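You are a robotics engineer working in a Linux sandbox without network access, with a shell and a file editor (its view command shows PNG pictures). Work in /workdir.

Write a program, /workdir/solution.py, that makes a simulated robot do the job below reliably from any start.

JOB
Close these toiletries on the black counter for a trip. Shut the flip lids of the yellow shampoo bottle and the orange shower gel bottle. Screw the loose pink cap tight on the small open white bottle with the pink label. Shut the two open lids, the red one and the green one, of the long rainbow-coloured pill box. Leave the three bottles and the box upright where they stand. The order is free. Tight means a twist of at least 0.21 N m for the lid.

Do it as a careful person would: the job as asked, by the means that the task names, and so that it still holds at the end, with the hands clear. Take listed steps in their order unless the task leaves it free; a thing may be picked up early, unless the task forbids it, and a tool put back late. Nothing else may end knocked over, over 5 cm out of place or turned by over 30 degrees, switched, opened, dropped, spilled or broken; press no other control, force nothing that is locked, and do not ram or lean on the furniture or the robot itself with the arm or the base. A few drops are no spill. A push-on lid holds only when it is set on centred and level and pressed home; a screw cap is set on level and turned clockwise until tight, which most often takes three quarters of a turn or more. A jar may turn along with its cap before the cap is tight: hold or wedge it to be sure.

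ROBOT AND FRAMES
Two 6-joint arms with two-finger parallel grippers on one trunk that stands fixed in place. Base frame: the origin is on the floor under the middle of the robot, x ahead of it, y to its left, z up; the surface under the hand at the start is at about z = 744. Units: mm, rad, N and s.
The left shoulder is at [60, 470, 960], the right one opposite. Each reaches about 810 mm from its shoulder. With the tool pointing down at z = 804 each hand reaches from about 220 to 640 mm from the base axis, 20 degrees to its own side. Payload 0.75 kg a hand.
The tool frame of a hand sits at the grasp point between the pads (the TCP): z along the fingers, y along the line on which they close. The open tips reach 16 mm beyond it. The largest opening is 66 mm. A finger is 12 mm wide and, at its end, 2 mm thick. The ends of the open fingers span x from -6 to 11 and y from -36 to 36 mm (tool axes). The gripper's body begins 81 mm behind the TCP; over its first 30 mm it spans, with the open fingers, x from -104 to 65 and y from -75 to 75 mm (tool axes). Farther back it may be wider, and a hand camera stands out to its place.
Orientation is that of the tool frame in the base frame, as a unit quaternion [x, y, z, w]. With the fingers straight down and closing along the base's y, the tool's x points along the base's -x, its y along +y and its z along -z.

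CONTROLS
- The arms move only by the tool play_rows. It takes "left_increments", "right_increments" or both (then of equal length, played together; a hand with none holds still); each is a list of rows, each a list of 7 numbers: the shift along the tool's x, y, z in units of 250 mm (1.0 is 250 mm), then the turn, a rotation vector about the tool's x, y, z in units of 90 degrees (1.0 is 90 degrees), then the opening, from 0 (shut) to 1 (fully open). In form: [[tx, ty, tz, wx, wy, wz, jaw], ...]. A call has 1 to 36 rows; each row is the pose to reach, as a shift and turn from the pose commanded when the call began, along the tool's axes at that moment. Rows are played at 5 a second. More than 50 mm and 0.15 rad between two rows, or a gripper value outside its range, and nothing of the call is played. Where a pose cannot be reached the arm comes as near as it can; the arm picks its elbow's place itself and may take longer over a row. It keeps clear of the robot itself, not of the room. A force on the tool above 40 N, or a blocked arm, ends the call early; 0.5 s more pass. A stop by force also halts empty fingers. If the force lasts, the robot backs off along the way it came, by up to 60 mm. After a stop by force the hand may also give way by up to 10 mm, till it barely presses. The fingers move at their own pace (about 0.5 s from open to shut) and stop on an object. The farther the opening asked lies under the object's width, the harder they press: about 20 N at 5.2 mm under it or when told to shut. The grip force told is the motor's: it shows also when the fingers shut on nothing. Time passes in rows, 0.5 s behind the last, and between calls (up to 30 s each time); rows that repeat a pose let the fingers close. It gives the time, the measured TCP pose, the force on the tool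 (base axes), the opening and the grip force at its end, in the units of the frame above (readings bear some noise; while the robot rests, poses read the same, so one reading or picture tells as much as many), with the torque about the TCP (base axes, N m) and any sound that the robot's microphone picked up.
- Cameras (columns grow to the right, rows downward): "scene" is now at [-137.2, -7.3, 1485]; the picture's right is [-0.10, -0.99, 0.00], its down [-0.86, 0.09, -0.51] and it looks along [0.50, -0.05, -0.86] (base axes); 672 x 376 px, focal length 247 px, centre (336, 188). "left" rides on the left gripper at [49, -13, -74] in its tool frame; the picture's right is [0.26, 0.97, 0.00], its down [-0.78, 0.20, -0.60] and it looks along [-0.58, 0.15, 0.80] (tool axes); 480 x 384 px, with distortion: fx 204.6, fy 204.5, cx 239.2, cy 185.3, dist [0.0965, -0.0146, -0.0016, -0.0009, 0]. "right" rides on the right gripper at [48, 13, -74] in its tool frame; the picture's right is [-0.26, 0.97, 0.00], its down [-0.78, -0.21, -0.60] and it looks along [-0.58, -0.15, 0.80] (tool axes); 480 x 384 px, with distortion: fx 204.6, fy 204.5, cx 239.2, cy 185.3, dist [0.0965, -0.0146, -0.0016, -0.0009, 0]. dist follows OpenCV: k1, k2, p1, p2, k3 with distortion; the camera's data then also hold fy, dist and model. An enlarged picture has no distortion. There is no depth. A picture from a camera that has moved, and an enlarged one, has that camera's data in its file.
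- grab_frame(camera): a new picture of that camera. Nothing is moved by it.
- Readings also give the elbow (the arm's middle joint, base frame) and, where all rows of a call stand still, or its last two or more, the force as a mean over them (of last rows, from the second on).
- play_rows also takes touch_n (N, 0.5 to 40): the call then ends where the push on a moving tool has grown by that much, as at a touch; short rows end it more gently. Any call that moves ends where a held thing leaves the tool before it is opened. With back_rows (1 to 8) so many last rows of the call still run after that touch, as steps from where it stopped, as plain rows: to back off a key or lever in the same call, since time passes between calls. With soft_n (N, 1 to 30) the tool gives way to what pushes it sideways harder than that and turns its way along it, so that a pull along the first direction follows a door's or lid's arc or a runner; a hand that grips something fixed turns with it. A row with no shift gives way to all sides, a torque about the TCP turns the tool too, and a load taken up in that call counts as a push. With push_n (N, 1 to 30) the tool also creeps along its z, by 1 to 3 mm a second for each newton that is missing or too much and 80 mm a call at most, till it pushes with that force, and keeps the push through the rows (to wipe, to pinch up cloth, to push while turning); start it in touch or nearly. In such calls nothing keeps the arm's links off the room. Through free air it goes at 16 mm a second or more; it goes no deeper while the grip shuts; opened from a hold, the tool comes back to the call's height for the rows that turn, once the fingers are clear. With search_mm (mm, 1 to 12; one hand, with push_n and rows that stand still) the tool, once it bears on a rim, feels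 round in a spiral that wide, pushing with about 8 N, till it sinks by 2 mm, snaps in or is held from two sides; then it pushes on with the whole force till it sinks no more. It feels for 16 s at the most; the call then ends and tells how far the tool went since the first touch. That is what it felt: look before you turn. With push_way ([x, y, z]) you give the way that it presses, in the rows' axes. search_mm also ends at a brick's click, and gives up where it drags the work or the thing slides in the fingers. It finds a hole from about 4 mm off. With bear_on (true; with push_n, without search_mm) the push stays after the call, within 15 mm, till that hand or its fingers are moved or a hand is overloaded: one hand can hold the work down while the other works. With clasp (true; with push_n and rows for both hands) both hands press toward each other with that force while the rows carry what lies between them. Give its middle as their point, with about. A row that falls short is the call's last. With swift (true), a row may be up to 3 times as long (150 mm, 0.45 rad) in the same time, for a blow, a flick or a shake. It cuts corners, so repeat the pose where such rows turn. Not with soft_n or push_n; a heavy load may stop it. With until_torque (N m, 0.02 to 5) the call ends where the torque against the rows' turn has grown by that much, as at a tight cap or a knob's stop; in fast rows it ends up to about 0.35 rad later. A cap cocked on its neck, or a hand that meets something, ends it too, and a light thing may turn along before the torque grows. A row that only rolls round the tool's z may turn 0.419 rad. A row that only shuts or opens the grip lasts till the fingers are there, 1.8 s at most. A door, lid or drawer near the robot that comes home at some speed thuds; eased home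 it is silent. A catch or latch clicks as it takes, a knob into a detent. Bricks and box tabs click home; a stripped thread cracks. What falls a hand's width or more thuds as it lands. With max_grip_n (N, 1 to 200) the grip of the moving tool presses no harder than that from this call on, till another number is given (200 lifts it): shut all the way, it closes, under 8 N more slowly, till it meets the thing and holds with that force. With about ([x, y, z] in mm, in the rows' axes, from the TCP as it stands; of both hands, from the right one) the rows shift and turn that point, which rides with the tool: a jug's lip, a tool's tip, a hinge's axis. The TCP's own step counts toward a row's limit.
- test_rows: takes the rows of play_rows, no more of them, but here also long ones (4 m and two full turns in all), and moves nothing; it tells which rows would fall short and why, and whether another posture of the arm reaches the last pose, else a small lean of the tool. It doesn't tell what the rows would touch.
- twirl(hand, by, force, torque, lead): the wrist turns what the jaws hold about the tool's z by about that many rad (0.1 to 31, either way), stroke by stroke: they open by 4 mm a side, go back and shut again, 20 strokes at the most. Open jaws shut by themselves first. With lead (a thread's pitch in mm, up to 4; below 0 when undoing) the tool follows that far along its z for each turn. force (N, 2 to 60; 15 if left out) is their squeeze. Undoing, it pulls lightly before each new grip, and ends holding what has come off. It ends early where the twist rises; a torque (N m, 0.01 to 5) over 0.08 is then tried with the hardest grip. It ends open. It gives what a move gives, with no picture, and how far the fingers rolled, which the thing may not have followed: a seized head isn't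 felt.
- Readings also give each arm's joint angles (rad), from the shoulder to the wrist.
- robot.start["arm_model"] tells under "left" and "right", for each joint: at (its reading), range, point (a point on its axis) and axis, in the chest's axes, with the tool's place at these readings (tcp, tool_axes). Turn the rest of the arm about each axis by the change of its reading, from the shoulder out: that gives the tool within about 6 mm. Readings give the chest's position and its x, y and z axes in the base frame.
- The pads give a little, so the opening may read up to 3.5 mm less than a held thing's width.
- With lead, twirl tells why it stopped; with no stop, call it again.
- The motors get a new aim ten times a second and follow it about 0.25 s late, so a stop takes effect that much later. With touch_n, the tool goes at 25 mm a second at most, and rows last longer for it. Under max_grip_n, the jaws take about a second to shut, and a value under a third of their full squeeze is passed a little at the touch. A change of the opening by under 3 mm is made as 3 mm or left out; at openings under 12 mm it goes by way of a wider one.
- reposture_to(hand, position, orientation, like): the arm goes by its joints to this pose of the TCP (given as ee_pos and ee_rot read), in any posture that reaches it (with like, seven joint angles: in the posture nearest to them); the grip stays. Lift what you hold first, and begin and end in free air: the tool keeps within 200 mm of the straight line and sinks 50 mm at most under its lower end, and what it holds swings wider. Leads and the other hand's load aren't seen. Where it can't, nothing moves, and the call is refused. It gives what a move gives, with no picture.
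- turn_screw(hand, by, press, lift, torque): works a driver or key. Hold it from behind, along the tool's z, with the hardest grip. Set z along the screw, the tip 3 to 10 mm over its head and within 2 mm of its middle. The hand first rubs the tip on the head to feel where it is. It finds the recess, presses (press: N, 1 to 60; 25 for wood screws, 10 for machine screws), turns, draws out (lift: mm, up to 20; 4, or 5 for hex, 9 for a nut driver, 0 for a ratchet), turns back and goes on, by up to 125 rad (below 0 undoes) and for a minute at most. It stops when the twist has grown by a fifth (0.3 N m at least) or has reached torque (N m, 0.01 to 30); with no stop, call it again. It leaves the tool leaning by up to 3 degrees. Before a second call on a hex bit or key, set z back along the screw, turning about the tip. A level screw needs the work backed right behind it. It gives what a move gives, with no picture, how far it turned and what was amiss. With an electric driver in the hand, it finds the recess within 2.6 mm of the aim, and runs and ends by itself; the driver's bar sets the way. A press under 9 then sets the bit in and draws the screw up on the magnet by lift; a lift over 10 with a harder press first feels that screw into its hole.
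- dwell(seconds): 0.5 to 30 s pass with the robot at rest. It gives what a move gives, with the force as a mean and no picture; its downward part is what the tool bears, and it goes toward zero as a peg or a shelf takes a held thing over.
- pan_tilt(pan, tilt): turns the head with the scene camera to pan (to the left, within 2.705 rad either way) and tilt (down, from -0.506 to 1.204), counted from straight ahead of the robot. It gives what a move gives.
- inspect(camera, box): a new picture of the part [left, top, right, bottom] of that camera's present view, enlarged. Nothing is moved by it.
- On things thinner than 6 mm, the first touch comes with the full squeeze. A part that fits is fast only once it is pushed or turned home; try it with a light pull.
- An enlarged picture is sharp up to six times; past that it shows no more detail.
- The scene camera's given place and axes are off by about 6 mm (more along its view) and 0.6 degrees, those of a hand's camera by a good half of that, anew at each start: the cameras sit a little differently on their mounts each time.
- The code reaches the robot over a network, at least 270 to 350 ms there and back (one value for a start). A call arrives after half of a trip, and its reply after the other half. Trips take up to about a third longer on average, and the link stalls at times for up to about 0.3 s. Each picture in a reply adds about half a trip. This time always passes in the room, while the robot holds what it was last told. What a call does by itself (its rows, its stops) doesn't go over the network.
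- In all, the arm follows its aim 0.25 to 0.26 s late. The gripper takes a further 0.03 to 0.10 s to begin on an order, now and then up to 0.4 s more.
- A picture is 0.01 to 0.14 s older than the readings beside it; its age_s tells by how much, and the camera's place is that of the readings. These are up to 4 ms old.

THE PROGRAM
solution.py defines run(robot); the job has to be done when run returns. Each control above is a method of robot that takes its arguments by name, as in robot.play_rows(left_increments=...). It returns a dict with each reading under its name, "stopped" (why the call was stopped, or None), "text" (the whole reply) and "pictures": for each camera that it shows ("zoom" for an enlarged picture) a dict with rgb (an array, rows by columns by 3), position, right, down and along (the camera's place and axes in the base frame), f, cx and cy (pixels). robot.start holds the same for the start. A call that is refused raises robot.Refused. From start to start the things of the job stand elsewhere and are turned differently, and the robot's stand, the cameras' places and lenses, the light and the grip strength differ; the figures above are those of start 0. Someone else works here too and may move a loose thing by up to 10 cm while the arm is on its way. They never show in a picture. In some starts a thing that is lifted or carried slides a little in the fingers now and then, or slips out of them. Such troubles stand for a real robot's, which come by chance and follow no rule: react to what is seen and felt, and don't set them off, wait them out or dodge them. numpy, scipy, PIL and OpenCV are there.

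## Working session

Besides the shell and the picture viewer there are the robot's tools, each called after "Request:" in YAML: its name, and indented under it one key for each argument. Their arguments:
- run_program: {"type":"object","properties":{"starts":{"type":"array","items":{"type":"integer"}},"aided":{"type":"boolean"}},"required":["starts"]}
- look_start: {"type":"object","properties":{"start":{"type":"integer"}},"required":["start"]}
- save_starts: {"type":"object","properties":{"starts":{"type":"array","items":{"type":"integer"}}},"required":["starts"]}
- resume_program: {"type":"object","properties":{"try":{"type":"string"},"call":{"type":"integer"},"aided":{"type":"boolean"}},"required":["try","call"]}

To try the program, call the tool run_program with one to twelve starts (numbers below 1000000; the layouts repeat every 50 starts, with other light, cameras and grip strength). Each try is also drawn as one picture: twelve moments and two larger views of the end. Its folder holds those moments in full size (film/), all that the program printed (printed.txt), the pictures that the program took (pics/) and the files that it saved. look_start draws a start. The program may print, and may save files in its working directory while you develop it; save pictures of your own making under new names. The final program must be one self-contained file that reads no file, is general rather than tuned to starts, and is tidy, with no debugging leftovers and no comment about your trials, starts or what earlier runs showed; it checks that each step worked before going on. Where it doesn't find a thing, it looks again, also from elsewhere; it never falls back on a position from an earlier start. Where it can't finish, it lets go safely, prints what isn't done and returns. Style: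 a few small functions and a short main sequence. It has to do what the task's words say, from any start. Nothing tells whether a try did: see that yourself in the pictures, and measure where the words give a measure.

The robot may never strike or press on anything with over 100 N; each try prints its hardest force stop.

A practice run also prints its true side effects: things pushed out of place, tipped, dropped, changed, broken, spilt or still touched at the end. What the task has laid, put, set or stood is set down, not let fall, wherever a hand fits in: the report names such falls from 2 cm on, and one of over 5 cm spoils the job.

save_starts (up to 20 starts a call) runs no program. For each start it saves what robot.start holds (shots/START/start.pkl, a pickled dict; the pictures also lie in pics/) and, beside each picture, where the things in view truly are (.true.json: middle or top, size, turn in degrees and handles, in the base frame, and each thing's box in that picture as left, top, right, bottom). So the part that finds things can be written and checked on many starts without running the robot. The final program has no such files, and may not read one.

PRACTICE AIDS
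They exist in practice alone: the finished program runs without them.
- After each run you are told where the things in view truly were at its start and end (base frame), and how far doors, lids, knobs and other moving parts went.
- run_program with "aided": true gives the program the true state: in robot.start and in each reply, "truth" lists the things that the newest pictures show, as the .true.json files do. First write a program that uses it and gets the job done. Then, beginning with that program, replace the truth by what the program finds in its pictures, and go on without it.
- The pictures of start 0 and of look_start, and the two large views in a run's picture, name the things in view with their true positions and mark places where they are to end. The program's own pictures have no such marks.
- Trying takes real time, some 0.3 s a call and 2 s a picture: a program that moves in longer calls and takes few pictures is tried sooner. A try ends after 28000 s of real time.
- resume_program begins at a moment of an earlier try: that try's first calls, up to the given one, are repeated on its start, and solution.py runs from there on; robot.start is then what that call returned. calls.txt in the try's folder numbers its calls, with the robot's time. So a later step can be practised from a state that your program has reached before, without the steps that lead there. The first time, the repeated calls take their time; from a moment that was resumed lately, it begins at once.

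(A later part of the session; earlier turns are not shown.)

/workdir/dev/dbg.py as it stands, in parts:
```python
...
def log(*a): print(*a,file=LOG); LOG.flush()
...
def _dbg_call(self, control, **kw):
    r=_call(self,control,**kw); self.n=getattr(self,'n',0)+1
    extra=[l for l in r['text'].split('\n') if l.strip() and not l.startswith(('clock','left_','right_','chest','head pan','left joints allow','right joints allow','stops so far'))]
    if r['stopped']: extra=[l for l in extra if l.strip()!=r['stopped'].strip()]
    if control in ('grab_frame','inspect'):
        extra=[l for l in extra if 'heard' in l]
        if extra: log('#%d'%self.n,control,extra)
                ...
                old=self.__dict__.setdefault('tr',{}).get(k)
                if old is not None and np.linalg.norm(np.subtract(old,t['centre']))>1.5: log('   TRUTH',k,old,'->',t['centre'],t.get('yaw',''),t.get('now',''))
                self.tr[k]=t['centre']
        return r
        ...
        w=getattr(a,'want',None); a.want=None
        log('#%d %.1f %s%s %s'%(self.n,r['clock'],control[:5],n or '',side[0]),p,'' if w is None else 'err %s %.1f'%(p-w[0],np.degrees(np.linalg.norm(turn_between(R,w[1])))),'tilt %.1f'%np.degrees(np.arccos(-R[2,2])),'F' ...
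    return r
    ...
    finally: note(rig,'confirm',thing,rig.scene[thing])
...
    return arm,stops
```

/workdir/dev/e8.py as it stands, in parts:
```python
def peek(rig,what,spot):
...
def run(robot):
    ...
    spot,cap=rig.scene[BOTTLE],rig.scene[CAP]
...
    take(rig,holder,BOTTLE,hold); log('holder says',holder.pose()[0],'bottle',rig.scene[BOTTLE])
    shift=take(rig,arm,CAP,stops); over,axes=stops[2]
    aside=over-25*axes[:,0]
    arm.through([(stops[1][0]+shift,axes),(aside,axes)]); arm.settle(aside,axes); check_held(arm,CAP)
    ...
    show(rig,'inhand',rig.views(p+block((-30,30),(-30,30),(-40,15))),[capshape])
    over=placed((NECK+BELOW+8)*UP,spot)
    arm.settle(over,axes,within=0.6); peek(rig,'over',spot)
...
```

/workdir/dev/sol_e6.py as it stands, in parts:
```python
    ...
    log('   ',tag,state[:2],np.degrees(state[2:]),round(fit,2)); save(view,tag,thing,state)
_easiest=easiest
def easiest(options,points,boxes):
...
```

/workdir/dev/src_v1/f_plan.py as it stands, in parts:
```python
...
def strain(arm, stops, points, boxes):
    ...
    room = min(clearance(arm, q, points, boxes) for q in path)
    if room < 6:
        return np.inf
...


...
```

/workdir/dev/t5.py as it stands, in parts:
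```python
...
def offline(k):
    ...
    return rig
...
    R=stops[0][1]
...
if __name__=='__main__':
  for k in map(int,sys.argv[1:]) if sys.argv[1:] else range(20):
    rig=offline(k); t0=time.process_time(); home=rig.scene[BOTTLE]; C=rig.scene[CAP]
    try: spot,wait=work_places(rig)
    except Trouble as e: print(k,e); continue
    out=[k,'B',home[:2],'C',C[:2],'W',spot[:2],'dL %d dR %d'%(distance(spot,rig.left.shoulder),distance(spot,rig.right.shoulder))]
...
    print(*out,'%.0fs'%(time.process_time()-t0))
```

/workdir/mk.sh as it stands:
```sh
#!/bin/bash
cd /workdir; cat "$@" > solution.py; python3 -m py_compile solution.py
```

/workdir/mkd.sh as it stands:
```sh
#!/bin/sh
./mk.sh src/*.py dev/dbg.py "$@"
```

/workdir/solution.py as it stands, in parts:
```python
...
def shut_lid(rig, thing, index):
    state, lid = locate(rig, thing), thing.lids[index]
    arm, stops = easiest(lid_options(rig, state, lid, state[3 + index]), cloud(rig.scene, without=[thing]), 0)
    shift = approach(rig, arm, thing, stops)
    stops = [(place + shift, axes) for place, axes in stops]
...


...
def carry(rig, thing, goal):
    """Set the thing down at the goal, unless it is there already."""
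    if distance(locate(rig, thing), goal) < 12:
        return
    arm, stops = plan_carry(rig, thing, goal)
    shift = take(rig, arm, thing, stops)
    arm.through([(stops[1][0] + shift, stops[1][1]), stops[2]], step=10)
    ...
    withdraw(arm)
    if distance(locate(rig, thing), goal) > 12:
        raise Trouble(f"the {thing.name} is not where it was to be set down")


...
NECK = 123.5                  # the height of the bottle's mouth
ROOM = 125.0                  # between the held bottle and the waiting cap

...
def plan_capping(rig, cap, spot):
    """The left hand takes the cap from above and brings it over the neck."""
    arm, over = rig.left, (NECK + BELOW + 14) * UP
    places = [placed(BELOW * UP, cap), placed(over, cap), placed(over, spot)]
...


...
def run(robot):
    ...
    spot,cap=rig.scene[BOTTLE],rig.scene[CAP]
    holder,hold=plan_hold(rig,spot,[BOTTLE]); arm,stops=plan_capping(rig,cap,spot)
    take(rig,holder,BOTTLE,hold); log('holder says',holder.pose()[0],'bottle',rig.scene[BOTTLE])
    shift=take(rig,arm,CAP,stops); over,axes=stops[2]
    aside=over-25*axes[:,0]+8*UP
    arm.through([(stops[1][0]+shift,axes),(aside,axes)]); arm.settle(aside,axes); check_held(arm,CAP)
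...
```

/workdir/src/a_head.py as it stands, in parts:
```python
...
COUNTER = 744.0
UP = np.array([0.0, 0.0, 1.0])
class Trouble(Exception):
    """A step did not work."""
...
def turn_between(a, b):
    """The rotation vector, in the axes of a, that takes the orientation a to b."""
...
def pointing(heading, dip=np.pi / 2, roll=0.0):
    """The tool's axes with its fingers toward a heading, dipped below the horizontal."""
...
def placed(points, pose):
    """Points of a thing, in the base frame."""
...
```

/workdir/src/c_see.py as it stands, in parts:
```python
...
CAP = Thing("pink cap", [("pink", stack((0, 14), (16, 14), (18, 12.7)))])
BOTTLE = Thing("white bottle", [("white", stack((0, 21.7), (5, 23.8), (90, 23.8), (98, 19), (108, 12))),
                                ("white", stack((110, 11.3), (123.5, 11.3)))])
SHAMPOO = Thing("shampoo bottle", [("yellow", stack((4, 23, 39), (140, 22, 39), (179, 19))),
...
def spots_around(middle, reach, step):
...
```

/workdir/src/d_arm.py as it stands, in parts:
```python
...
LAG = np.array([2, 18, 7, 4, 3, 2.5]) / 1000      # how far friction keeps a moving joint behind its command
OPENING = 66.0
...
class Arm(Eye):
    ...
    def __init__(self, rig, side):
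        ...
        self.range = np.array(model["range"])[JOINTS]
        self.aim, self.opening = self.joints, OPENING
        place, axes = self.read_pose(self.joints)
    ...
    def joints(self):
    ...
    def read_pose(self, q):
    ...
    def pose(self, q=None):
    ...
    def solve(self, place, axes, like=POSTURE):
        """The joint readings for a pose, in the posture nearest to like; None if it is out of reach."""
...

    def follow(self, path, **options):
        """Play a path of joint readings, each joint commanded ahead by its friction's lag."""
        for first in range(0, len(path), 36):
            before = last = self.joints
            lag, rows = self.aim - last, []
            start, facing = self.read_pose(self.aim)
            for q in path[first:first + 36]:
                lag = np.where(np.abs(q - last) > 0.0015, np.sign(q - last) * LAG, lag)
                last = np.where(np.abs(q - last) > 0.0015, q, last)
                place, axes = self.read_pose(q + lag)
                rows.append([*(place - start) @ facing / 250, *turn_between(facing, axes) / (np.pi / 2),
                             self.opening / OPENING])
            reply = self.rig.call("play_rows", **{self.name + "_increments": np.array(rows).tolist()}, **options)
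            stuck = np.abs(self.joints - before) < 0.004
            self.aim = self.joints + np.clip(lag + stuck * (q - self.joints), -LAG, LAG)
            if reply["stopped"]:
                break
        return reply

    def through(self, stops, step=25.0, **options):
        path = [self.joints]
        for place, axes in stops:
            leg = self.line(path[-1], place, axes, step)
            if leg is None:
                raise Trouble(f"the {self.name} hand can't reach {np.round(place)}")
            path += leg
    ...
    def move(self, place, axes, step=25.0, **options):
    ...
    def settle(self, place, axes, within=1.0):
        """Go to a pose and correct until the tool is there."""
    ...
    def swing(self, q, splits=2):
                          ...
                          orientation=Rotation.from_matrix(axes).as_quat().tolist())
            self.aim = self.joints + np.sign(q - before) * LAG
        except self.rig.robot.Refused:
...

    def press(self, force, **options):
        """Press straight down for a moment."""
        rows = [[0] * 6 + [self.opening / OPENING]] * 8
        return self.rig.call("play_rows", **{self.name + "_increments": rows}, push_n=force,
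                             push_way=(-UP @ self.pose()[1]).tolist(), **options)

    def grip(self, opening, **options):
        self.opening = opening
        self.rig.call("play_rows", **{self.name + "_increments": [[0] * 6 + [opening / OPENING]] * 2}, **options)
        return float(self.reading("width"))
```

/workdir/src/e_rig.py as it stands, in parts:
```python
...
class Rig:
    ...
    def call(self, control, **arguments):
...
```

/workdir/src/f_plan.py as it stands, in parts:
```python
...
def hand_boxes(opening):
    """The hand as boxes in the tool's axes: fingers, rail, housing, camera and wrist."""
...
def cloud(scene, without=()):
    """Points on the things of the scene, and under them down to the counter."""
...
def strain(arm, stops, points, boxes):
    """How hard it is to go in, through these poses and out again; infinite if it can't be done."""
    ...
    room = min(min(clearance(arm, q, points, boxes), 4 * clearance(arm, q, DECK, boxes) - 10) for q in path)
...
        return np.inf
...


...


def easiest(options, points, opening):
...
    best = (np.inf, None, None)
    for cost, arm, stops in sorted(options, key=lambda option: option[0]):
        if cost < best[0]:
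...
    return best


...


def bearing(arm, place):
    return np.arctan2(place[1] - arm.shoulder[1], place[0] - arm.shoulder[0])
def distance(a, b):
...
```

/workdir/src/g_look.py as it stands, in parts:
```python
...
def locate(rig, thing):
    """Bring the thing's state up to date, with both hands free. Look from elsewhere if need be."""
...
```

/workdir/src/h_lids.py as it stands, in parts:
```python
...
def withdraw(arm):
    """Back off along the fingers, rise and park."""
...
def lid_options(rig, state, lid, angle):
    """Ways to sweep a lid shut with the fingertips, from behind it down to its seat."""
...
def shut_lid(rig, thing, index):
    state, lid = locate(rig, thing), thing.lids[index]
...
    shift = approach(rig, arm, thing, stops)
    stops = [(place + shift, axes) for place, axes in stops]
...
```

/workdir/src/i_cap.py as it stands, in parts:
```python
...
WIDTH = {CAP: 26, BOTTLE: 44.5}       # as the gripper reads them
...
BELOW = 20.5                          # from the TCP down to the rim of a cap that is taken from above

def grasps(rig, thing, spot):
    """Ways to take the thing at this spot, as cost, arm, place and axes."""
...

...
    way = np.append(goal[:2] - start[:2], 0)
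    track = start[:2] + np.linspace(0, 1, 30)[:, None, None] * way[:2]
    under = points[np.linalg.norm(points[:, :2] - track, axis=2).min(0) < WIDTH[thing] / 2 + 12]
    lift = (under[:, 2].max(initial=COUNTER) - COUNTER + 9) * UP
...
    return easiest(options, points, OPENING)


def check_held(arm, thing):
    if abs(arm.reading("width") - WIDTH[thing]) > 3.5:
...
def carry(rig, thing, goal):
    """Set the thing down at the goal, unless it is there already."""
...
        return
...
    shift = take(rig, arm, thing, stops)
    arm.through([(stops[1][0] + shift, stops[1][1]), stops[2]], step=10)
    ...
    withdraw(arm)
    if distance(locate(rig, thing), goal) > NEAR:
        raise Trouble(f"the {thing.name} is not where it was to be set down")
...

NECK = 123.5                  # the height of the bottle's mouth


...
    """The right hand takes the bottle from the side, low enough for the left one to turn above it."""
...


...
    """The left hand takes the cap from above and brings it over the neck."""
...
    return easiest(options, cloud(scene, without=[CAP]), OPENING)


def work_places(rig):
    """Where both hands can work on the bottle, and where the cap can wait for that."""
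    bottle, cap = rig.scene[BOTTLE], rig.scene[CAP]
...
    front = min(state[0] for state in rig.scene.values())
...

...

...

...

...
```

```bash
cd /workdir && python3 - <<'EOF'
s=open('/workdir/src/f_plan.py').read()
a=s.index("    if room < 6:"); b=s.index("def bearing(")
s=s[:a]+'''    if room < 3:
        return np.inf
    return excess(reach, 470, 45) + excess(35, room, 14) + (12 / room) ** 2 + 3 * max(0, 0.6 - wrist)


def excess(value, limit, scale):
    return (max(0, value - limit) / scale) ** 2


def easiest(options, points, opening):
    """Of options (cost, arm, stops), the one with the least cost once its strain is added."""
    best = (np.inf, None, None)
    for cost, arm, stops in sorted(options, key=lambda option: option[0]):
        if cost < best[0]:
            option = cost + strain(arm, stops, points, hand_boxes(opening)), arm, stops
            best = min(best, option, key=lambda option: option[0])
    return best


def chosen(option, purpose):
    if not np.isfinite(option[0]):
        raise Trouble(f"there is no way to {purpose}")
    return option[1:]


'''+s[b:]
open('/workdir/src/f_plan.py','w').write(s)
s=open('/workdir/src/h_lids.py').read()
s=s.replace('''    arm, stops = easiest(lid_options(rig, state, lid, state[3 + index]), cloud(rig.scene, without=[thing]), 0)
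''','''    options = lid_options(rig, state, lid, state[3 + index])
    arm, stops = chosen(easiest(options, cloud(rig.scene, without=[thing]), 0), f"reach the {lid.name}")
''')
open('/workdir/src/h_lids.py','w').write(s)
s=open('/workdir/src/i_cap.py').read()
a=s.index("def plan_carry("); b=s.index("def check_held(")
s=s[:a]+'''def plan_carry(rig, scene, thing, goal):
    """The easiest way to carry the thing there, unturned and as low as the way allows."""
    start, points = scene[thing], cloud(scene, without=[thing])
    if distance(start, goal) < NEAR:
        return 0, None, None
    way = np.append(goal[:2] - start[:2], 0)
    track = start[:2] + np.linspace(0, 1, 30)[:, None, None] * way[:2]
    under = points[np.linalg.norm(points[:, :2] - track, axis=2).min(0) < WIDTH[thing] / 2 + 12]
    lift = (under[:, 2].max(initial=COUNTER) - COUNTER + 9) * UP
    options = [(cost + lift[2] / 9, arm, [(place + step, axes) for step in (0, lift, way + lift, way)])
               for cost, arm, place, axes in grasps(rig, thing, start) if lift[2] < 45]
    return easiest(options, points, OPENING)


'''+s[b:]
s=s.replace('''    if distance(locate(rig, thing), goal) < 12:
        return
    arm, stops = plan_carry(rig, thing, goal)
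''','''    if distance(locate(rig, thing), goal) < NEAR:
        return
    arm, stops = chosen(plan_carry(rig, rig.scene, thing, goal), f"carry the {thing.name}")
''').replace("goal) > 12:","goal) > NEAR:")
s=s.replace("BELOW = 20.5 ","NEAR = 12.0                           # a thing this near to a place is there\nBELOW = 20.5 ")
a=s.index("ROOM = 125.0")
s=s[:a]+'''

def plan_hold(rig, scene):
    """The right hand takes the bottle from the side, low enough for the left one to turn above it."""
    spot = scene[BOTTLE]
    options = [(0.5 * abs(swerve) + (height - 74) / 4, rig.right,
                [(placed(height * UP, spot), pointing(bearing(rig.right, spot) + swerve, 0.1))])
               for swerve in np.arange(-0.6, 0.7, 0.12) for height in (74, 81)]
    return easiest(options, cloud(scene, without=[BOTTLE]), OPENING)


def plan_capping(rig, scene):
    """The left hand takes the cap from above and brings it over the neck."""
    arm, over = rig.left, (NECK + BELOW + 22) * UP
    places = [placed(BELOW * UP, scene[CAP]), placed(over, scene[CAP]), placed(over, scene[BOTTLE])]
    options = [(0.5 * abs(roll), arm, [(p, pointing(bearing(arm, places[2]), roll=roll)) for p in places])
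               for roll in np.arange(-1.6, 1.7, 0.4)]
    return easiest(options, cloud(scene, without=[CAP]), OPENING)


def work_places(rig):
    """Where both hands can work on the bottle, and where the cap can wait for that."""
    bottle, cap = rig.scene[BOTTLE], rig.scene[CAP]
    rest = {thing: state for thing, state in rig.scene.items() if thing not in (BOTTLE, CAP)}
    front = min(state[0] for state in rig.scene.values())
    grid = list(spots_around((front + 90, 130), (90, 165), 15) * [1, 1, 0])
    points = cloud(rest)[:, :2]

    def awkward(spot, origin):
        gap, way = np.linalg.norm(points - spot[:2], axis=1).min(), distance(spot, origin)
        return excess(distance(spot, rig.left.shoulder), 440, 40) + excess(100, gap, 35) + (way > NEAR) + way / 200

    def work_cost(spot):
        return awkward(spot, bottle) + excess(distance(spot, rig.right.shoulder), 680, 40)

    def whole_cost(spot, wait):
        ready = {**rest, BOTTLE: spot, CAP: wait}
        return sum(plan[0] for plan in (plan_carry(rig, rig.scene, CAP, wait), plan_hold(rig, ready),
                                        plan_carry(rig, {**ready, BOTTLE: bottle}, BOTTLE, spot),
                                        plan_capping(rig, ready)))

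    spots = sorted([bottle] + grid, key=work_cost)[:40]
    for spot in sorted(spots, key=lambda s: work_cost(s) + plan_hold(rig, {**rest, BOTTLE: s})[0])[:8]:
        waits = [w for w in [cap] + grid if distance(w, spot) > 120 and distance(w, bottle) > 70 and w[1] > spot[1]]
        waits = sorted(waits, key=lambda w: awkward(w, cap))[:12:2]
        costs = [awkward(wait, cap) + whole_cost(spot, wait) for wait in waits]
        if np.isfinite(min(costs, default=np.inf)):
            return spot, waits[np.argmin(costs)]
    raise Trouble("there is no room to work on the white bottle")
'''
open('/workdir/src/i_cap.py','w').write(s)
s=open('/workdir/dev/dbg.py').read()
a=s.index("_easiest=easiest")
s=s[:a]+'''_chosen=chosen
def chosen(option,purpose):
    arm,stops=_chosen(option,purpose); R=stops[0][1]
    log('   PLAN',purpose,arm.name,'z',R[:,2].round(2).tolist(),'x',R[:,0].round(2).tolist(),'cost %.1f'%option[0],'q',arm.solve(*stops[0]).round(1).tolist())
    return arm,stops
'''
open('/workdir/dev/dbg.py','w').write(s)
s=open('/workdir/dev/t5.py').read()
a=s.index("def desc(")
s=s[:a]+'''def desc(plan):
    c,arm,stops=plan
    if arm is None: return str(c)
    R=stops[0][1]
    return '%s h%d d%d c%.1f'%(arm.name[0],np.degrees(np.arctan2(*(R[1::-1,2] if R[2,2]>-.99 else -R[1::-1,0]))),np.degrees(np.arcsin(-R[2,2])),c)
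if __name__=='__main__':
  for k in map(int,sys.argv[1:]) if sys.argv[1:] else range(20):
    rig=offline(k); t0=time.process_time(); home=rig.scene[BOTTLE]; C=rig.scene[CAP]
    try: spot,wait=work_places(rig)
    except Trouble as e: print(k,e); continue
    out=[k,'B',home[:2],'C',C[:2],'W',spot[:2],'dL %d dR %d'%(distance(spot,rig.left.shoulder),distance(spot,rig.right.shoulder))]
    out+=['wait',wait[:2],desc(plan_carry(rig,rig.scene,CAP,wait))]; rig.scene[CAP]=wait
    out+=['| carry',desc(plan_carry(rig,rig.scene,BOTTLE,spot))]; rig.scene[BOTTLE]=spot
    h=plan_hold(rig,rig.scene)
    out+=['| hold',desc(h),int(h[2][0][0][2]-744),'| cap',desc(plan_capping(rig,rig.scene))]
    print(*out,'%.0fs'%(time.process_time()-t0))
'''
open('/workdir/dev/t5.py','w').write(s)
s=open('/workdir/dev/e8.py').read()
s=s.replace("holder,hold=plan_hold(rig,spot,[BOTTLE]); arm,stops=plan_capping(rig,cap,spot)","holder,hold=chosen(plan_hold(rig,rig.scene),'hold'); arm,stops=chosen(plan_capping(rig,rig.scene),'cap')").replace("aside=over-25*axes[:,0]+8*UP","aside=over-25*axes[:,0]")
open('/workdir/dev/e8.py','w').write(s)
EOF
sed -i '/^import copy$/d' src/a_head.py
export OMP_NUM_THREADS=1; (timeout 550 python3 dev/t5.py 0 1 2 3 4 5 6 7 8 9 > tmp/a.txt &  timeout 550 python3 dev/t5.py 10 11 12 13 14 15 16 17 18 19 > tmp/b.txt; wait); cat tmp/a.txt tmp/b.txt | cut -c1-200
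```

```text
0 B [408. -47.] C [340.  90.] W [312. 175.] dL 387 dR 692 wait [327. 295.] l h-168 d90 c2.0 | carry l h-34 d45 c3.2 | hold r h68 d5 c2.1 74 | cap l h-49 d90 c0.8 32s
1 B [491.   8.] C [340.  40.] W [357. 130.] dL 451 dR 669 wait [327. 250.] l h-56 d90 c3.3 | carry l h-17 d31 c2.1 | hold r h56 d5 c1.2 74 | cap l h-140 d90 c1.7 26s
2 B [408.  74.] C [290.  90.] W [380. 160.] dL 445 dR 706 wait [290. 250.] l h-173 d90 c2.4 | carry l h0 d31 c1.2 | hold r h63 d5 c3.3 74 | cap l h-135 d90 c2.2 27s
3 B [480. 189.] C [340.  90.] W [313. 160.] dL 400 dR 678 wait [313. 295.] l h-53 d90 c1.5 | carry l h34 d31 c3.4 | hold r h88 d5 c1.3 74 | cap l h-50 d90 c1.0 24s
4 B [496. -65.] C [390.  40.] W [383. 115.] dL 479 dR 668 wait [383. 250.] l h-52 d68 c3.5 | carry l h-34 d31 c4.3 | hold r h81 d5 c0.8 74 | cap l h-47 d90 c2.1 20s
5 B [469.  64.] C [390.  90.] W [364. 115.] dL 467 dR 659 wait [379. 235.] l h19 d54 c3.3 | carry l h0 d31 c1.3 | hold r h83 d5 c0.6 74 | cap l h-49 d90 c1.3 19s
6 B [513.  23.] C [340.  40.] W [329. 115.] dL 445 dR 643 wait [314. 250.] l h-56 d90 c2.3 | carry l h-17 d31 c1.9 | hold r h85 d5 c0.3 74 | cap l h-52 d90 c0.9 21s
7 B [423.  77.] C [390. 140.] W [390. 130.] dL 473 dR 684 wait [405. 250.] l h-67 d54 c5.4 | carry l h0 d31 c1.2 | hold r h47 d5 c1.5 74 | cap l h0 d90 c2.0 20s
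8 B [262.  23.] C [290.  90.] W [262. 130.] dL 395 dR 633 wait [277. 250.] l h-81 d54 c4.0 | carry r h51 d45 c4.2 | hold r h92 d5 c0.3 74 | cap l h-59 d90 c1.1 27s
9 B [496.  69.] C [340.  90.] W [340. 115.] dL 452 dR 648 wait [340. 250.] l h-122 d90 c1.9 | carry l h0 d31 c1.3 | hold r h64 d5 c1.0 74 | cap l h-28 d90 c1.1 19s
10 B [509. 180.] C [340. 140.] W [333. 130.] dL 435 dR 659 wait [348. 250.] l h-95 d90 c1.5 | carry l h0 d31 c1.1 | hold r h65 d5 c1.3 74 | cap l h-51 d90 c0.8 22s
11 B [481.  49.] C [340.  90.] W [385. 175.] dL 438 dR 722 wait [340. 295.] l h-168 d90 c3.5 | carry l h0 d31 c1.3 | hold r h77 d5 c5.1 74 | cap l h-133 d90 c2.8 25s
12 B [475. -17.] C [340.  90.] W [328. 175.] dL 398 dR 698 wait [343. 295.] l h-7 d54 c3.6 | carry l h-17 d31 c2.5 | hold r h67 d5 c3.2 74 | cap l h-139 d90 c2.7 27s
13 B [446. -43.] C [340.  90.] W [318. 130.] dL 426 dR 653 wait [333. 250.] l h-30 d90 c1.5 | carry l h-34 d31 c2.8 | hold r h66 d5 c1.1 74 | cap l h-29 d90 c1.4 22s
14 B [406. -55.] C [340.  90.] W [362. 130.] dL 454 dR 671 wait [332. 250.] l h-122 d90 c1.6 | carry l h-17 d31 c2.3 | hold r h83 d5 c1.6 74 | cap l h-25 d90 c1.2 24s
15 B [448.  57.] C [290.  90.] W [282. 100.] dL 431 dR 611 wait [267. 220.] l h-58 d90 c1.4 | carry l h0 d45 c1.6 | hold r h89 d5 c0.3 74 | cap l h-36 d90 c1.1 17s
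16 B [381.  71.] C [290.  90.] W [286. 130.] dL 408 dR 641 wait [271. 250.] l h32 d68 c3.0 | carry l h0 d45 c1.6 | hold r h89 d5 c0.3 74 | cap l h-33 d90 c1.2 24s
17 B [450. -75.] C [340.  90.] W [311. 100.] dL 447 dR 622 wait [326. 235.] l h-30 d90 c1.4 | carry l h-68 d31 c4.1 | hold r h86 d5 c0.3 74 | cap l h-55 d90 c0.8 18s
18 B [485.  96.] C [390.  40.] W [337. 115.] dL 450 dR 647 wait [367. 235.] l h-6 d68 c3.6 | carry l h0 d31 c1.3 | hold r h85 d5 c0.4 74 | cap l h-52 d90 c0.9 20s
19 B [431. 109.] C [290.  40.] W [306. 115.] dL 432 dR 634 wait [261. 235.] l h-61 d90 c1.5 | carry l h17 d45 c1.9 | hold r h87 d5 c0.3 74 | cap l h-32 d90 c1.3 18s
```

```bash
cd /workdir && ./mkd.sh dev/e8.py && echo ok
```

```text
ok
```

Request:
run_program:
  starts: [16]
  aided: true

```text
start 16: the program ran to its end; ended at 432 s after 220 calls; force stops 0; side effects: none; picture: runs/016_start16/film.png
truly, at the start (base frame, mm): junior shampoo bottle flip lid middle [410.0, 290.0, 958.0], turned to 50.0 degrees (shut 0.0, open 150.0); shower gel bottle flip lid middle [390.0, -170.0, 938.0], turned to 50.0 degrees (shut 0.0, open 150.0); polish remover bottle middle [381.0, 71.0, 810.0], turned -174.0 degrees; flip middle [240.0, -227.0, 789.0], turned to 80.0 degrees (shut 0.0, open 125.0); flip middle [253.0, -150.0, 789.0], turned to 80.0 degrees (shut 0.0, open 125.0); shower gel bottle middle [380.0, -170.0, 832.0], turned -90.0 degrees; flip middle [277.0, -128.0, 768.0], turned to -0.0 degrees (shut 0.0, open 125.0); flip middle [267.0, -179.0, 768.0], turned to -0.0 degrees (shut 0.0, open 125.0); flip middle [281.0, -102.0, 768.0], turned to -0.0 degrees (shut 0.0, open 125.0); flip middle [263.0, -204.0, 768.0], turned to -0.0 degrees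 (shut 0.0, open 125.0); flip middle [286.0, -76.0, 768.0], turned to -0.0 degrees (shut 0.0, open 125.0); lid middle [290.0, 90.0, 753.0], turned -90.0 degrees; pill box middle [271.0, -153.0, 755.0], turned 80.0 degrees; junior shampoo bottle middle [400.0, 290.0, 841.0], turned -90.0 degrees; sponge middle [530.0, -140.0, 760.0]; scrubbing brush middle [577.0, -250.0, 786.0], turned 5.0 degrees
truly, at the end (base frame, mm): junior shampoo bottle flip lid middle [410.0, 290.0, 958.0], turned to 50.0 degrees (shut 0.0, open 150.0); shower gel bottle flip lid middle [390.0, -170.0, 938.0], turned to 50.0 degrees (shut 0.0, open 150.0); polish remover bottle middle [370.0, 142.0, 810.0], turned -171.0 degrees; flip middle [240.0, -227.0, 789.0], turned to 80.0 degrees (shut 0.0, open 125.0); flip middle [253.0, -150.0, 789.0], turned to 80.0 degrees (shut 0.0, open 125.0); junior shampoo bottle middle [400.0, 290.0, 841.0], turned -90.0 degrees; lid middle [370.0, 142.0, 872.0], turned 6.0 degrees; spare pump head middle [522.0, 449.0, 895.0], slid to -0.0 (shut 0.0, open 11.0); shower gel bottle middle [380.0, -170.0, 832.0], turned -90.0 degrees; flip middle [263.0, -204.0, 768.0], turned to -0.0 degrees (shut 0.0, open 125.0); flip middle [267.0, -179.0, 768.0], turned to -0.0 degrees (shut 0.0, open 125.0); spare pump middle [530.0, 450.0, 813.0], turned -82.0 degrees; pill box middle [271.0, -153.0, 755.0], turned 80.0 degrees; flip middle [277.0, -128.0, 768.0], turned to -0.0 degrees (shut 0.0, open 125.0); flip middle [281.0, -102.0, 768.0], turned to -0.0 degrees (shut 0.0, open 125.0); clear spare bottle middle [530.0, 450.0, 805.0], turned -82.0 degrees
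truly, parts that move: junior shampoo bottle flip lid turns from 0 (shut) to 150 (open) degrees: 50 at the start, 50 to 50 on the way, 50 at the end; shower gel bottle flip lid turns from 0 (shut) to 150 (open) degrees: 50 at the start, 50 to 50 on the way, 50 at the end; flip turns from 0 (shut) to 125 (open) degrees: 80 at the start, 80 to 80 on the way, 80 at the end; flip turns from 0 (shut) to 125 (open) degrees: 80 at the start, 80 to 80 on the way, 80 at the end; flip turns from 0 (shut) to 125 (open) degrees: -0 at the start, -0 to -0 on the way, -0 at the end; flip turns from 0 (shut) to 125 (open) degrees: -0 at the start, -0 to -0 on the way, -0 at the end; flip turns from 0 (shut) to 125 (open) degrees: -0 at the start, -0 to -0 on the way, -0 at the end; flip turns from 0 (shut) to 125 (open) degrees: -0 at the start, -0 to -0 on the way, -0 at the end
```

```bash
cd /workdir && awk '/PLAN hold/{f=1} f' runs/016_start16/log.txt | grep -v "repos\|^left_\|^right_\|^chest\|^head\|^clock\|joints allow" | cut -c1-420 | tail -72; ls runs/016_start16/*.jpg | tail -12 | xargs -n1 basename | tr '\n' ' '
```

```text
   PLAN hold right z [0.55, 0.83, -0.1] x [-0.06, -0.08, -1.0] cost 1.8 q [1.2, 1.0, 1.4, 0.2, -0.8, -0.1]
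   PLAN cap left z [0.0, -0.0, -1.0] x [0.05, 1.0, -0.0] cost 1.5 q [0.8, 0.4, 2.2, -0.0, 0.5, -0.8]
    137 confirm white bottle [367.7 140.9]  [0.54, 0.41]
#138 254.1 play_11 r [340.8 101.6 825. ] err [0.6 2.  2. ] 0.8 tilt 84.1 F [ -5.1 -10.1   8.5] Mz 0.02 w 66.0   
   learn right not located
    143 confirm white bottle [367.8 141.2]  [0.5, 0.4, 0.2]
#144 260.3 play_4 r [362.5 131.8 820.1] err [1.3 0.5 0.9] 0.7 tilt 84.7 F [ -6.8 -14.7   7.6] Mz 0.03 w 66.0   
#145 261.3 play_1 r [368.9 139.5 816.9] err [ 1.1 -1.7 -1.1] 0.4 tilt 84.2 F [ -7.4 -15.6   8.2] Mz -0.09 w 66.0   
#146 262.4 play_1 r [369.9 141.5 817.3] err [ 2.   0.4 -0.7] 0.5 tilt 84.1 F [ -7.2 -16.2   8.1] Mz -0.05 w 66.0   
#147 263.4 play_1 r [365.  139.9 813.2] err [-2.9 -1.3 -4.8] 0.8 tilt 83.7 F [  8.2  16.5 -13.1] Mz 0.05 w 66.0   
#148 264.5 play_1 r [368.6 141.4 819.7] err [0.8 0.3 1.7] 0.4 tilt 84.5 F [-0.7 -2.9 -7.5] Mz 0.05 w 66.0   
#149 265.6 play_1 r [367.2 143.  820.8] err [-0.6  1.8  2.8] 0.5 tilt 84.7 F [ 7.1 14.7 -9.6] Mz 0.01 w 66.0   
#150 266.7 play_1 r [366.9 140.7 818.3] err [-0.9 -0.5  0.3] 0.4 tilt 84.2 F [  7.9  13.7 -11.8] Mz 0.09 w 66.0   
#151 267.8 play_1 r [366.8 143.6 821.5] err [-1.1  2.5  3.5] 0.5 tilt 84.8 F [ -6.7 -14.8   8.1] Mz -0.04 w 66.0   
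#152 268.9 play_1 r [368.2 141.7 819.6] err [0.3 0.5 1.6] 0.3 tilt 84.5 F [0.6 4.5 2.8] Mz -0.15 w 66.0   
#153 270.9 play_2 r [368.1 140.2 817.4]  tilt 84.2 F [-1.5 -1.   4.2] Mz -0.09 w 44.0   
holder says [368.1 140.2 817.4] bottle [367.8 141.2   0. ]
    156 confirm pink cap [271.4 236. ]  [0.49, 0.49]
#157 276.6 play_9 l [271.2 234.2 818.8] err [-0.1 -1.7  4.3] 0.2 tilt 0.2 F [ 3.3 -2.   6.8] Mz 0.03 w 66.0   
   learn left tcp shift [-1.1  1.1 -1.9] rms 0.33 0.9s
    161 confirm pink cap [272.5 235.4]  [0.67, 0.44]
#162 283.4 play_5 l [271.9 235.1 774.2] err [-0.6 -0.2 -2.3] 0.3 tilt 0.3 F [ 1.3 -2.5  6.2] Mz 0.0 w 66.0   
#163 284.4 play_1 l [272.8 234.8 764.2] err [ 0.3 -0.6 -0.3] 0.4 tilt 0.4 F [-8.1  7.7  5.3] Mz -0.05 w 66.0   
#164 286.0 play_2 l [274.5 233.5 764.1]  tilt 0.5 F [-6.   7.6  2.6] Mz 0.02 w 26.2   
#165 289.5 play_13 l [365.7 117.2 906.9] err [-0.8  1.2 -3.1] 0.4 tilt 0.3 F [-11.1  15.1  -2.9] Mz -0.03 w 26.2   
#166 290.6 play_1 l [365.6 114.8 909.6] err [-1.  -1.2 -0.4] 0.3 tilt 0.3 F [-13.4  14.6  -3.7] Mz -0.01 w 26.2   
#167 291.6 play_1 l [369.  116.6 910.5] err [2.5 0.5 0.5] 0.4 tilt 0.1 F [ 13.1 -16.7   0.1] Mz 0.02 w 26.2   
#168 292.8 play_1 l [364.9 114.9 910.3] err [-1.6 -1.2  0.3] 0.3 tilt 0.1 F [ 14.1 -17.4   0.8] Mz -0.03 w 26.2   
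#169 294.0 play_1 l [366.3 116.8 910.1] err [-0.2  0.7  0.1] 0.3 tilt 0.3 F [-12.   13.9  -2.4] Mz -0.03 w 26.2   
   TRUTH lid [274.0, 237.0, 753.0] -> [368.0, 119.0, 899.0] -91.0 
   learn left tcp shift [ 0.9 -0.4  0.2] rms 0.52 0.8s
    174 confirm white bottle [368.2 141.2]  [0.34, 0.33, 0.09]
   single (array([368.3, 141.5,   0. ]), np.float64(0.35194061689710515))
   single (array([368. , 140.8,   0. ]), np.float64(0.3534449818725106))
   single (array([368.7, 141.7,   0. ]), np.float64(0.10344219151199226))
#178 302.2 play_2 l [368.7 140.7 897.7] err [ 0.5 -0.4  1.7] 0.1 tilt 0.1 F [ 13.7 -14.9  -0.1] Mz 0.09 w 26.2   
#179 303.2 play_1 l [369.6 142.4 897.1] err [1.4 1.3 1.1] 0.2 tilt 0.2 F [ 13.3 -14.    0.2] Mz 0.01 w 26.2   
#180 304.3 play_1 l [369.8 142.2 897.5] err [1.6 1.1 1.5] 0.5 tilt 0.4 F [ 6.1 -3.6 10.9] Mz -0.07 w 26.2   
#181 305.3 play_1 l [368.6 141.6 897.5] err [0.4 0.5 1.5] 0.3 tilt 0.3 F [-8.  11.5  1.8] Mz -0.04 w 26.2   
#182 306.4 play_1 l [368.4 141.1 896.8] err [ 0.2 -0.   0.8] 0.4 tilt 0.3 F [-11.   14.9   4.7] Mz -0.05 w 26.2   
#183 307.7 play_1 l [366.2 139.6 896.1] err [-2.  -1.6  0.1] 0.5 tilt 0.5 F [ 11.9 -12.4   1.2] Mz -0.02 w 26.2   
#184 308.7 play_1 l [367.7 140.4 891.8] err [-0.5 -0.8 -4.2] 0.5 tilt 0.5 F [-11.3  11.6  -0.9] Mz 0.02 w 26.2   
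#185 309.8 play_1 l [366.4 140.7 893.5] err [-1.8 -0.5 -2.5] 0.5 tilt 0.4 F [ 13.4 -17.9  -3.4] Mz 0.03 w 26.2   
   TRUTH lid [369.0, 119.0, 899.0] -> [368.0, 144.0, 883.0] -91.0 
#189 313.0 play_14 l [366.5 140.7 894.1] err [-1.8 -0.5 28.1] 0.4 tilt 0.2 F [ 2.7 -2.5  1. ] Mz 0.02 w 26.2 {'touch_n': 3}  stopped in row 1 (left hand): the force on the tool changed by as much as was asked; the commanded pose now lies on the row's line, as far along as the tool got
#193 317.1 play_8 l [368.1 138.9 885.1]  tilt 0.8 F [ 5.  -5.4 15.3] Mz 0.06 w 26.2 {'push_n': 6}  
   TRUTH polish remover bottle [368.0, 142.0, 811.0] -> [370.0, 141.0, 811.0] -171.0 
   TRUTH lid [368.0, 144.0, 883.0] -> [370.0, 141.0, 875.0] -91.0 
#197 355.2 twirl l [370.5 139.6 890.8]  tilt 0.6 F [ 5.7 -5.1  3.5] Mz 0.12 w 27.0 {'by': 9.0, 'force': 15, 'torque': 0.28, 'lead': 3} fingers rolled: 1.798 | strokes: 5 | stopped: the arm has no room for the strokes the arm has no room for the strokes
fingers rolled: 1.798
strokes: 5
stopped: the arm has no room for the strokes
   TRUTH lid [370.0, 141.0, 875.0] -> [370.0, 141.0, 873.0] 167.0 
#201 408.3 twirl l [369.9 140.  889.8]  tilt 0.2 F [-2.6  1.8 -0.9] Mz -0.03 w 62.7 {'by': 9.0, 'force': 15, 'torque': 0.28, 'lead': 3} fingers rolled: 2.985 | strokes: 4 | stopped: the twist at the wrist rose to the torque asked for the twist at the wrist rose to the torque asked for
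fingers rolled: 2.985
strokes: 4
stopped: the twist at the wrist rose to the torque asked for
   TRUTH lid [370.0, 141.0, 873.0] -> [369.0, 142.0, 872.0] 6.0 
#205 411.0 play_2 l [370.9 140.9 889.8]  tilt 0.5 F [ 0.4  0.4 -0.2] Mz -0.02 w 65.8   
#206 412.8 play_5 l [368.9 140.6 936.2] err [-1.6 -0.2 -3.6] 0.5 tilt 0.3 F [-1.7  1.3 -9.2] Mz -0.02 w 65.8   
#207 414.7 play_5 l [ 335.6  178.9 1040.7] err [-0.8  1.8  0.2] 0.6 tilt 1.0 F [-1.3  0.8 -8.9] Mz -0.01 w 65.8   
#209 418.0 play_2 l [ 240.9  370.7 1087. ]  tilt 34.8 F [ 6.9 -0.3  7.7] Mz -0.15 w 65.8   
#213 421.1 play_2 r [368.  140.7 817.4]  tilt 84.2 F [ 1.6  0.9 -2.8] Mz 0.02 w 66.0   
#214 423.0 play_5 r [340.9 102.4 829.7] err [0.1 3.3 7.3] 0.9 tilt 85.0 F [  7.1  13.9 -11.2] Mz -0.02 w 66.0   
#215 426.1 play_11 r [ 339.9   94.7 1106.2] err [-0.8 -4.3  1.6] 1.0 tilt 85.1 F [ 0.2 -0.4 -7.8] Mz -0.2 w 66.0   
#217 430.3 play_2 r [ 241.7 -369.4 1087.2]  tilt 35.2 F [8.6 2.8 5.2] Mz -0.22 w 66.0   
v_143_confirm_white.jpg v_156_confirm_pink.jpg v_161_confirm_pink.jpg v_174_confirm_white.jpg v_177_inhand.jpg v_188_over.jpg v_192_touch.jpg v_196_press.jpg v_200_twirl.jpg v_204_twirl.jpg v_212_free.jpg v_220_end.jpg 
```

```bash
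cd /workdir && rm -f tmp/m.png; R=runs/016_start16; python3 mont.py tmp/m.png 2 0.6 $R/v_174*.jpg $R/v_177*.jpg $R/v_188*.jpg $R/v_196*.jpg $R/v_200*.jpg $R/v_204*.jpg $R/v_212*.jpg $R/v_220*.jpg
```

```text
(no output)
```

View /workdir/tmp/m.png

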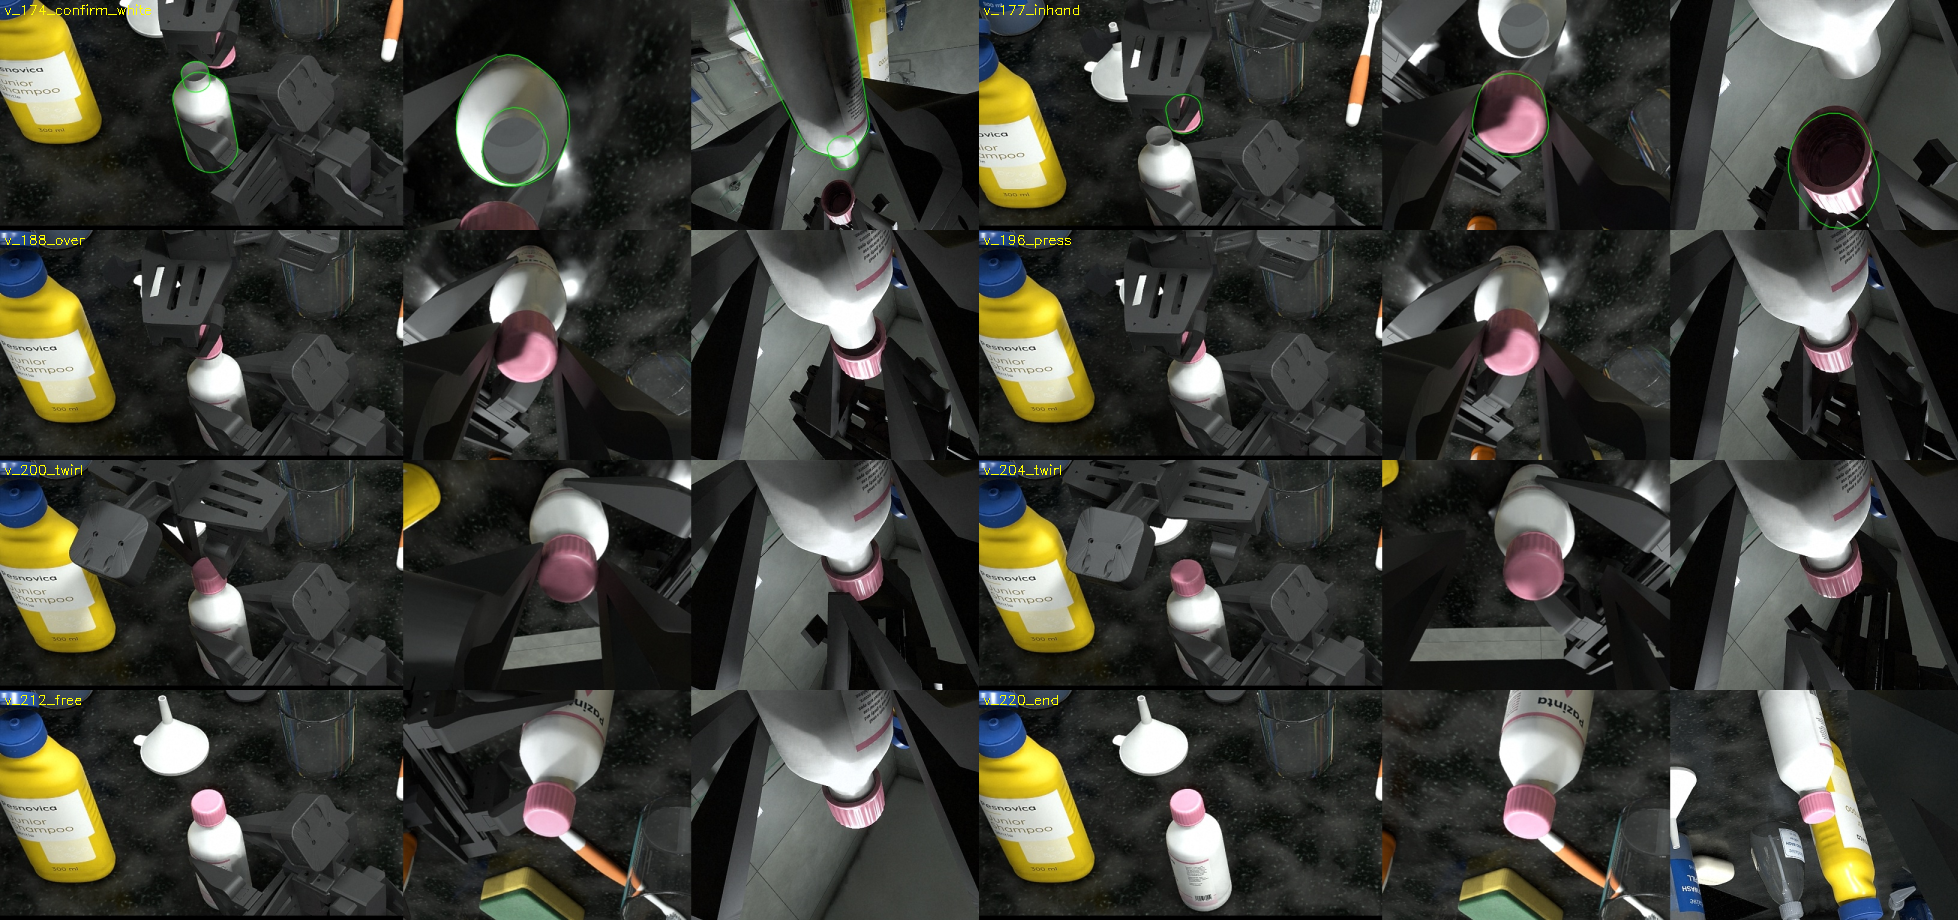

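```bash
cd /workdir && grep "grip_force" runs/016_start16/log.txt | head -4; python3 - <<'EOF'
s=open('/workdir/src/i_cap.py').read()
s=s.replace("NECK = 123.5                  #","NECK = 133.0                  #").replace("(NECK + BELOW + 22) * UP","(NECK + BELOW + 14) * UP")
open('/workdir/src/i_cap.py','w').write(s)
s=open('/workdir/src/c_see.py').read()
s=s.replace("(123.5, 11.3)","(133, 11.3)")
open('/workdir/src/c_see.py','w').write(s)
s=open('/workdir/src/d_arm.py').read()
s=s.replace("self.aim, self.opening = self.joints, OPENING","self.aim, self.lag, self.opening = self.joints, LAG, OPENING")
a=s.index("    def follow("); b=s.index("    def through(")
s=s[:a]+'''    def follow(self, path, **options):
        """Play a path of joint readings, each joint commanded ahead by its friction's lag."""
        for first in range(0, len(path), 36):
            before = last = self.joints
            lead = old_lead = self.aim - last
            (start, facing), rows = self.read_pose(self.aim), []
            for q in path[first:first + 36]:
                lead = np.where(np.abs(q - last) > 0.0015, np.sign(q - last) * self.lag, lead)
                last = np.where(np.abs(q - last) > 0.0015, q, last)
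                place, axes = self.read_pose(q + lead)
                rows.append([*(place - start) @ facing / 250, *turn_between(facing, axes) / (np.pi / 2)])
            reply = self.play(rows, **options)
            stuck, overshoot = np.abs(self.joints - before) < 0.004, (self.joints - q) * np.sign(lead)
            reversed_ = (lead * old_lead < -0.8 * self.lag ** 2) & (not reply["stopped"])
            lag = np.clip(self.lag - 0.3 * reversed_ * overshoot, 0.5 * LAG, 1.3 * LAG)
            self.aim, self.lag = self.joints + np.clip(lead * lag / self.lag + stuck * (q - self.joints), -lag, lag), lag
            if reply["stopped"]:
                break
        return reply

    def play(self, rows, **options):
        rows = [[*map(float, row), self.opening / OPENING] for row in rows]
        return self.rig.call("play_rows", **{self.name + "_increments": rows}, **options)

'''+s[b:]
s=s.replace("np.sign(q - before) * LAG","np.sign(q - before) * self.lag")
a=s.index("    def press(")
s=s[:a]+'''    def press(self, force, **options):
        """Press straight down for a moment."""
        return self.play(np.zeros((8, 6)), push_n=force, push_way=(-UP @ self.pose()[1]).tolist(), **options)

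    def grip(self, opening):
        self.opening = opening
        self.play(np.zeros((2, 6)))

    def roll(self, angle, step, **options):
        """Turn the hand about its own axis, clockwise as seen from the wrist; return how far it got."""
        before, angles = self.joints[5], np.linspace(0, angle, int(abs(angle) / step) + 2)[1:]
        reply = self.play(np.outer(angles, [0, 0, 0, 0, 0, 2 / np.pi]), **options)
        self.aim[5] = self.joints[5]
        return self.sense * (self.joints[5] - before), reply["stopped"]
'''
open('/workdir/src/d_arm.py','w').write(s)
s=open('/workdir/dev/dbg.py').read()
s=s.replace("'w',r[side+'_width'],","'w',r[side+'_width'],'g',r[side+'_grip_force'],'q6 %.2f'%a.joints[5],").replace("r['stopped'] or '')","(r['stopped'] or '')[:110])")
s=s.replace("    if r['stopped']: extra=[l for l in extra if l.strip()!=r['stopped'].strip()]\n","    if r['stopped']: extra=[l for l in extra if r['stopped'].strip() not in l]\n")
open('/workdir/dev/dbg.py','w').write(s)
s=open('/workdir/dev/e8.py').read()
a=s.index("    over=placed((NECK")
s=s[:a]+'''    over=placed((NECK+BELOW+6)*UP,spot)
    arm.settle(over,axes,within=0.8); peek(rig,'over',spot); log('lags',arm.lag*1000,holder.lag*1000)
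    arm.move(over-8*UP,axes,step=2); peek(rig,'touch',spot)
    arm.press(6,search_mm=5); peek(rig,'press',spot)
    for sgn in (1,-1):
        for dz in (0,4):
            r=robot.test_rows(left_increments=[[0,0,dz/250,0,0,sgn*a/(np.pi/2),0.5] for a in np.arange(0.15,3.1,0.15)]); log(sgn,dz,r['text'][-300:])
    total=0
    for k in range(5):
        for j in range(4):
            d,st=arm.roll(0.35,0.1,until_torque=0.28,**(dict(push_n=3) if k==0 else {})); total+=d
            if st: break
        log('total',total); peek(rig,'stroke',spot)
        if st: break
        arm.grip(38); arm.roll(-1.4,0.3); arm.grip(0)
    for j in range(8):
        arm.roll(0.06,0.03)
        if j%2: peek(rig,'more',spot)
    arm.grip(OPENING); withdraw(arm); peek(rig,'free',spot)
    holder.grip(OPENING); withdraw(holder); peek(rig,'end',spot)
'''
open('/workdir/dev/e8.py','w').write(s)
s=open('/workdir/dev/dbg.py').read()
s=s.replace("if old is not None and np.linalg.norm(np.subtract(old,t['centre']))>1.5: log('   TRUTH',k,old,'->',t['centre'],t.get('yaw',''),t.get('now',''))\n                self.tr[k]=t['centre']",
"new=[*t['centre'],t.get('yaw') or 0,t.get('tilt') or 0]\n                if old is not None and np.linalg.norm(np.subtract(old,new))>0.9: log('   TRUTH',k,new,t.get('now',''))\n                self.tr[k]=new")
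open('/workdir/dev/dbg.py','w').write(s)
EOF
grep -n "TRUTH" dev/dbg.py | cut -c1-150; ./mkd.sh dev/e8.py && echo ok
```

```text
left_grip_force: 13.9
right_grip_force: 30.3
left_grip_force: 0.0
right_grip_force: 31.0
19:                if old is not None and np.linalg.norm(np.subtract(old,new))>0.9: log('   TRUTH',k,new,t.get('now',''))
ok
```

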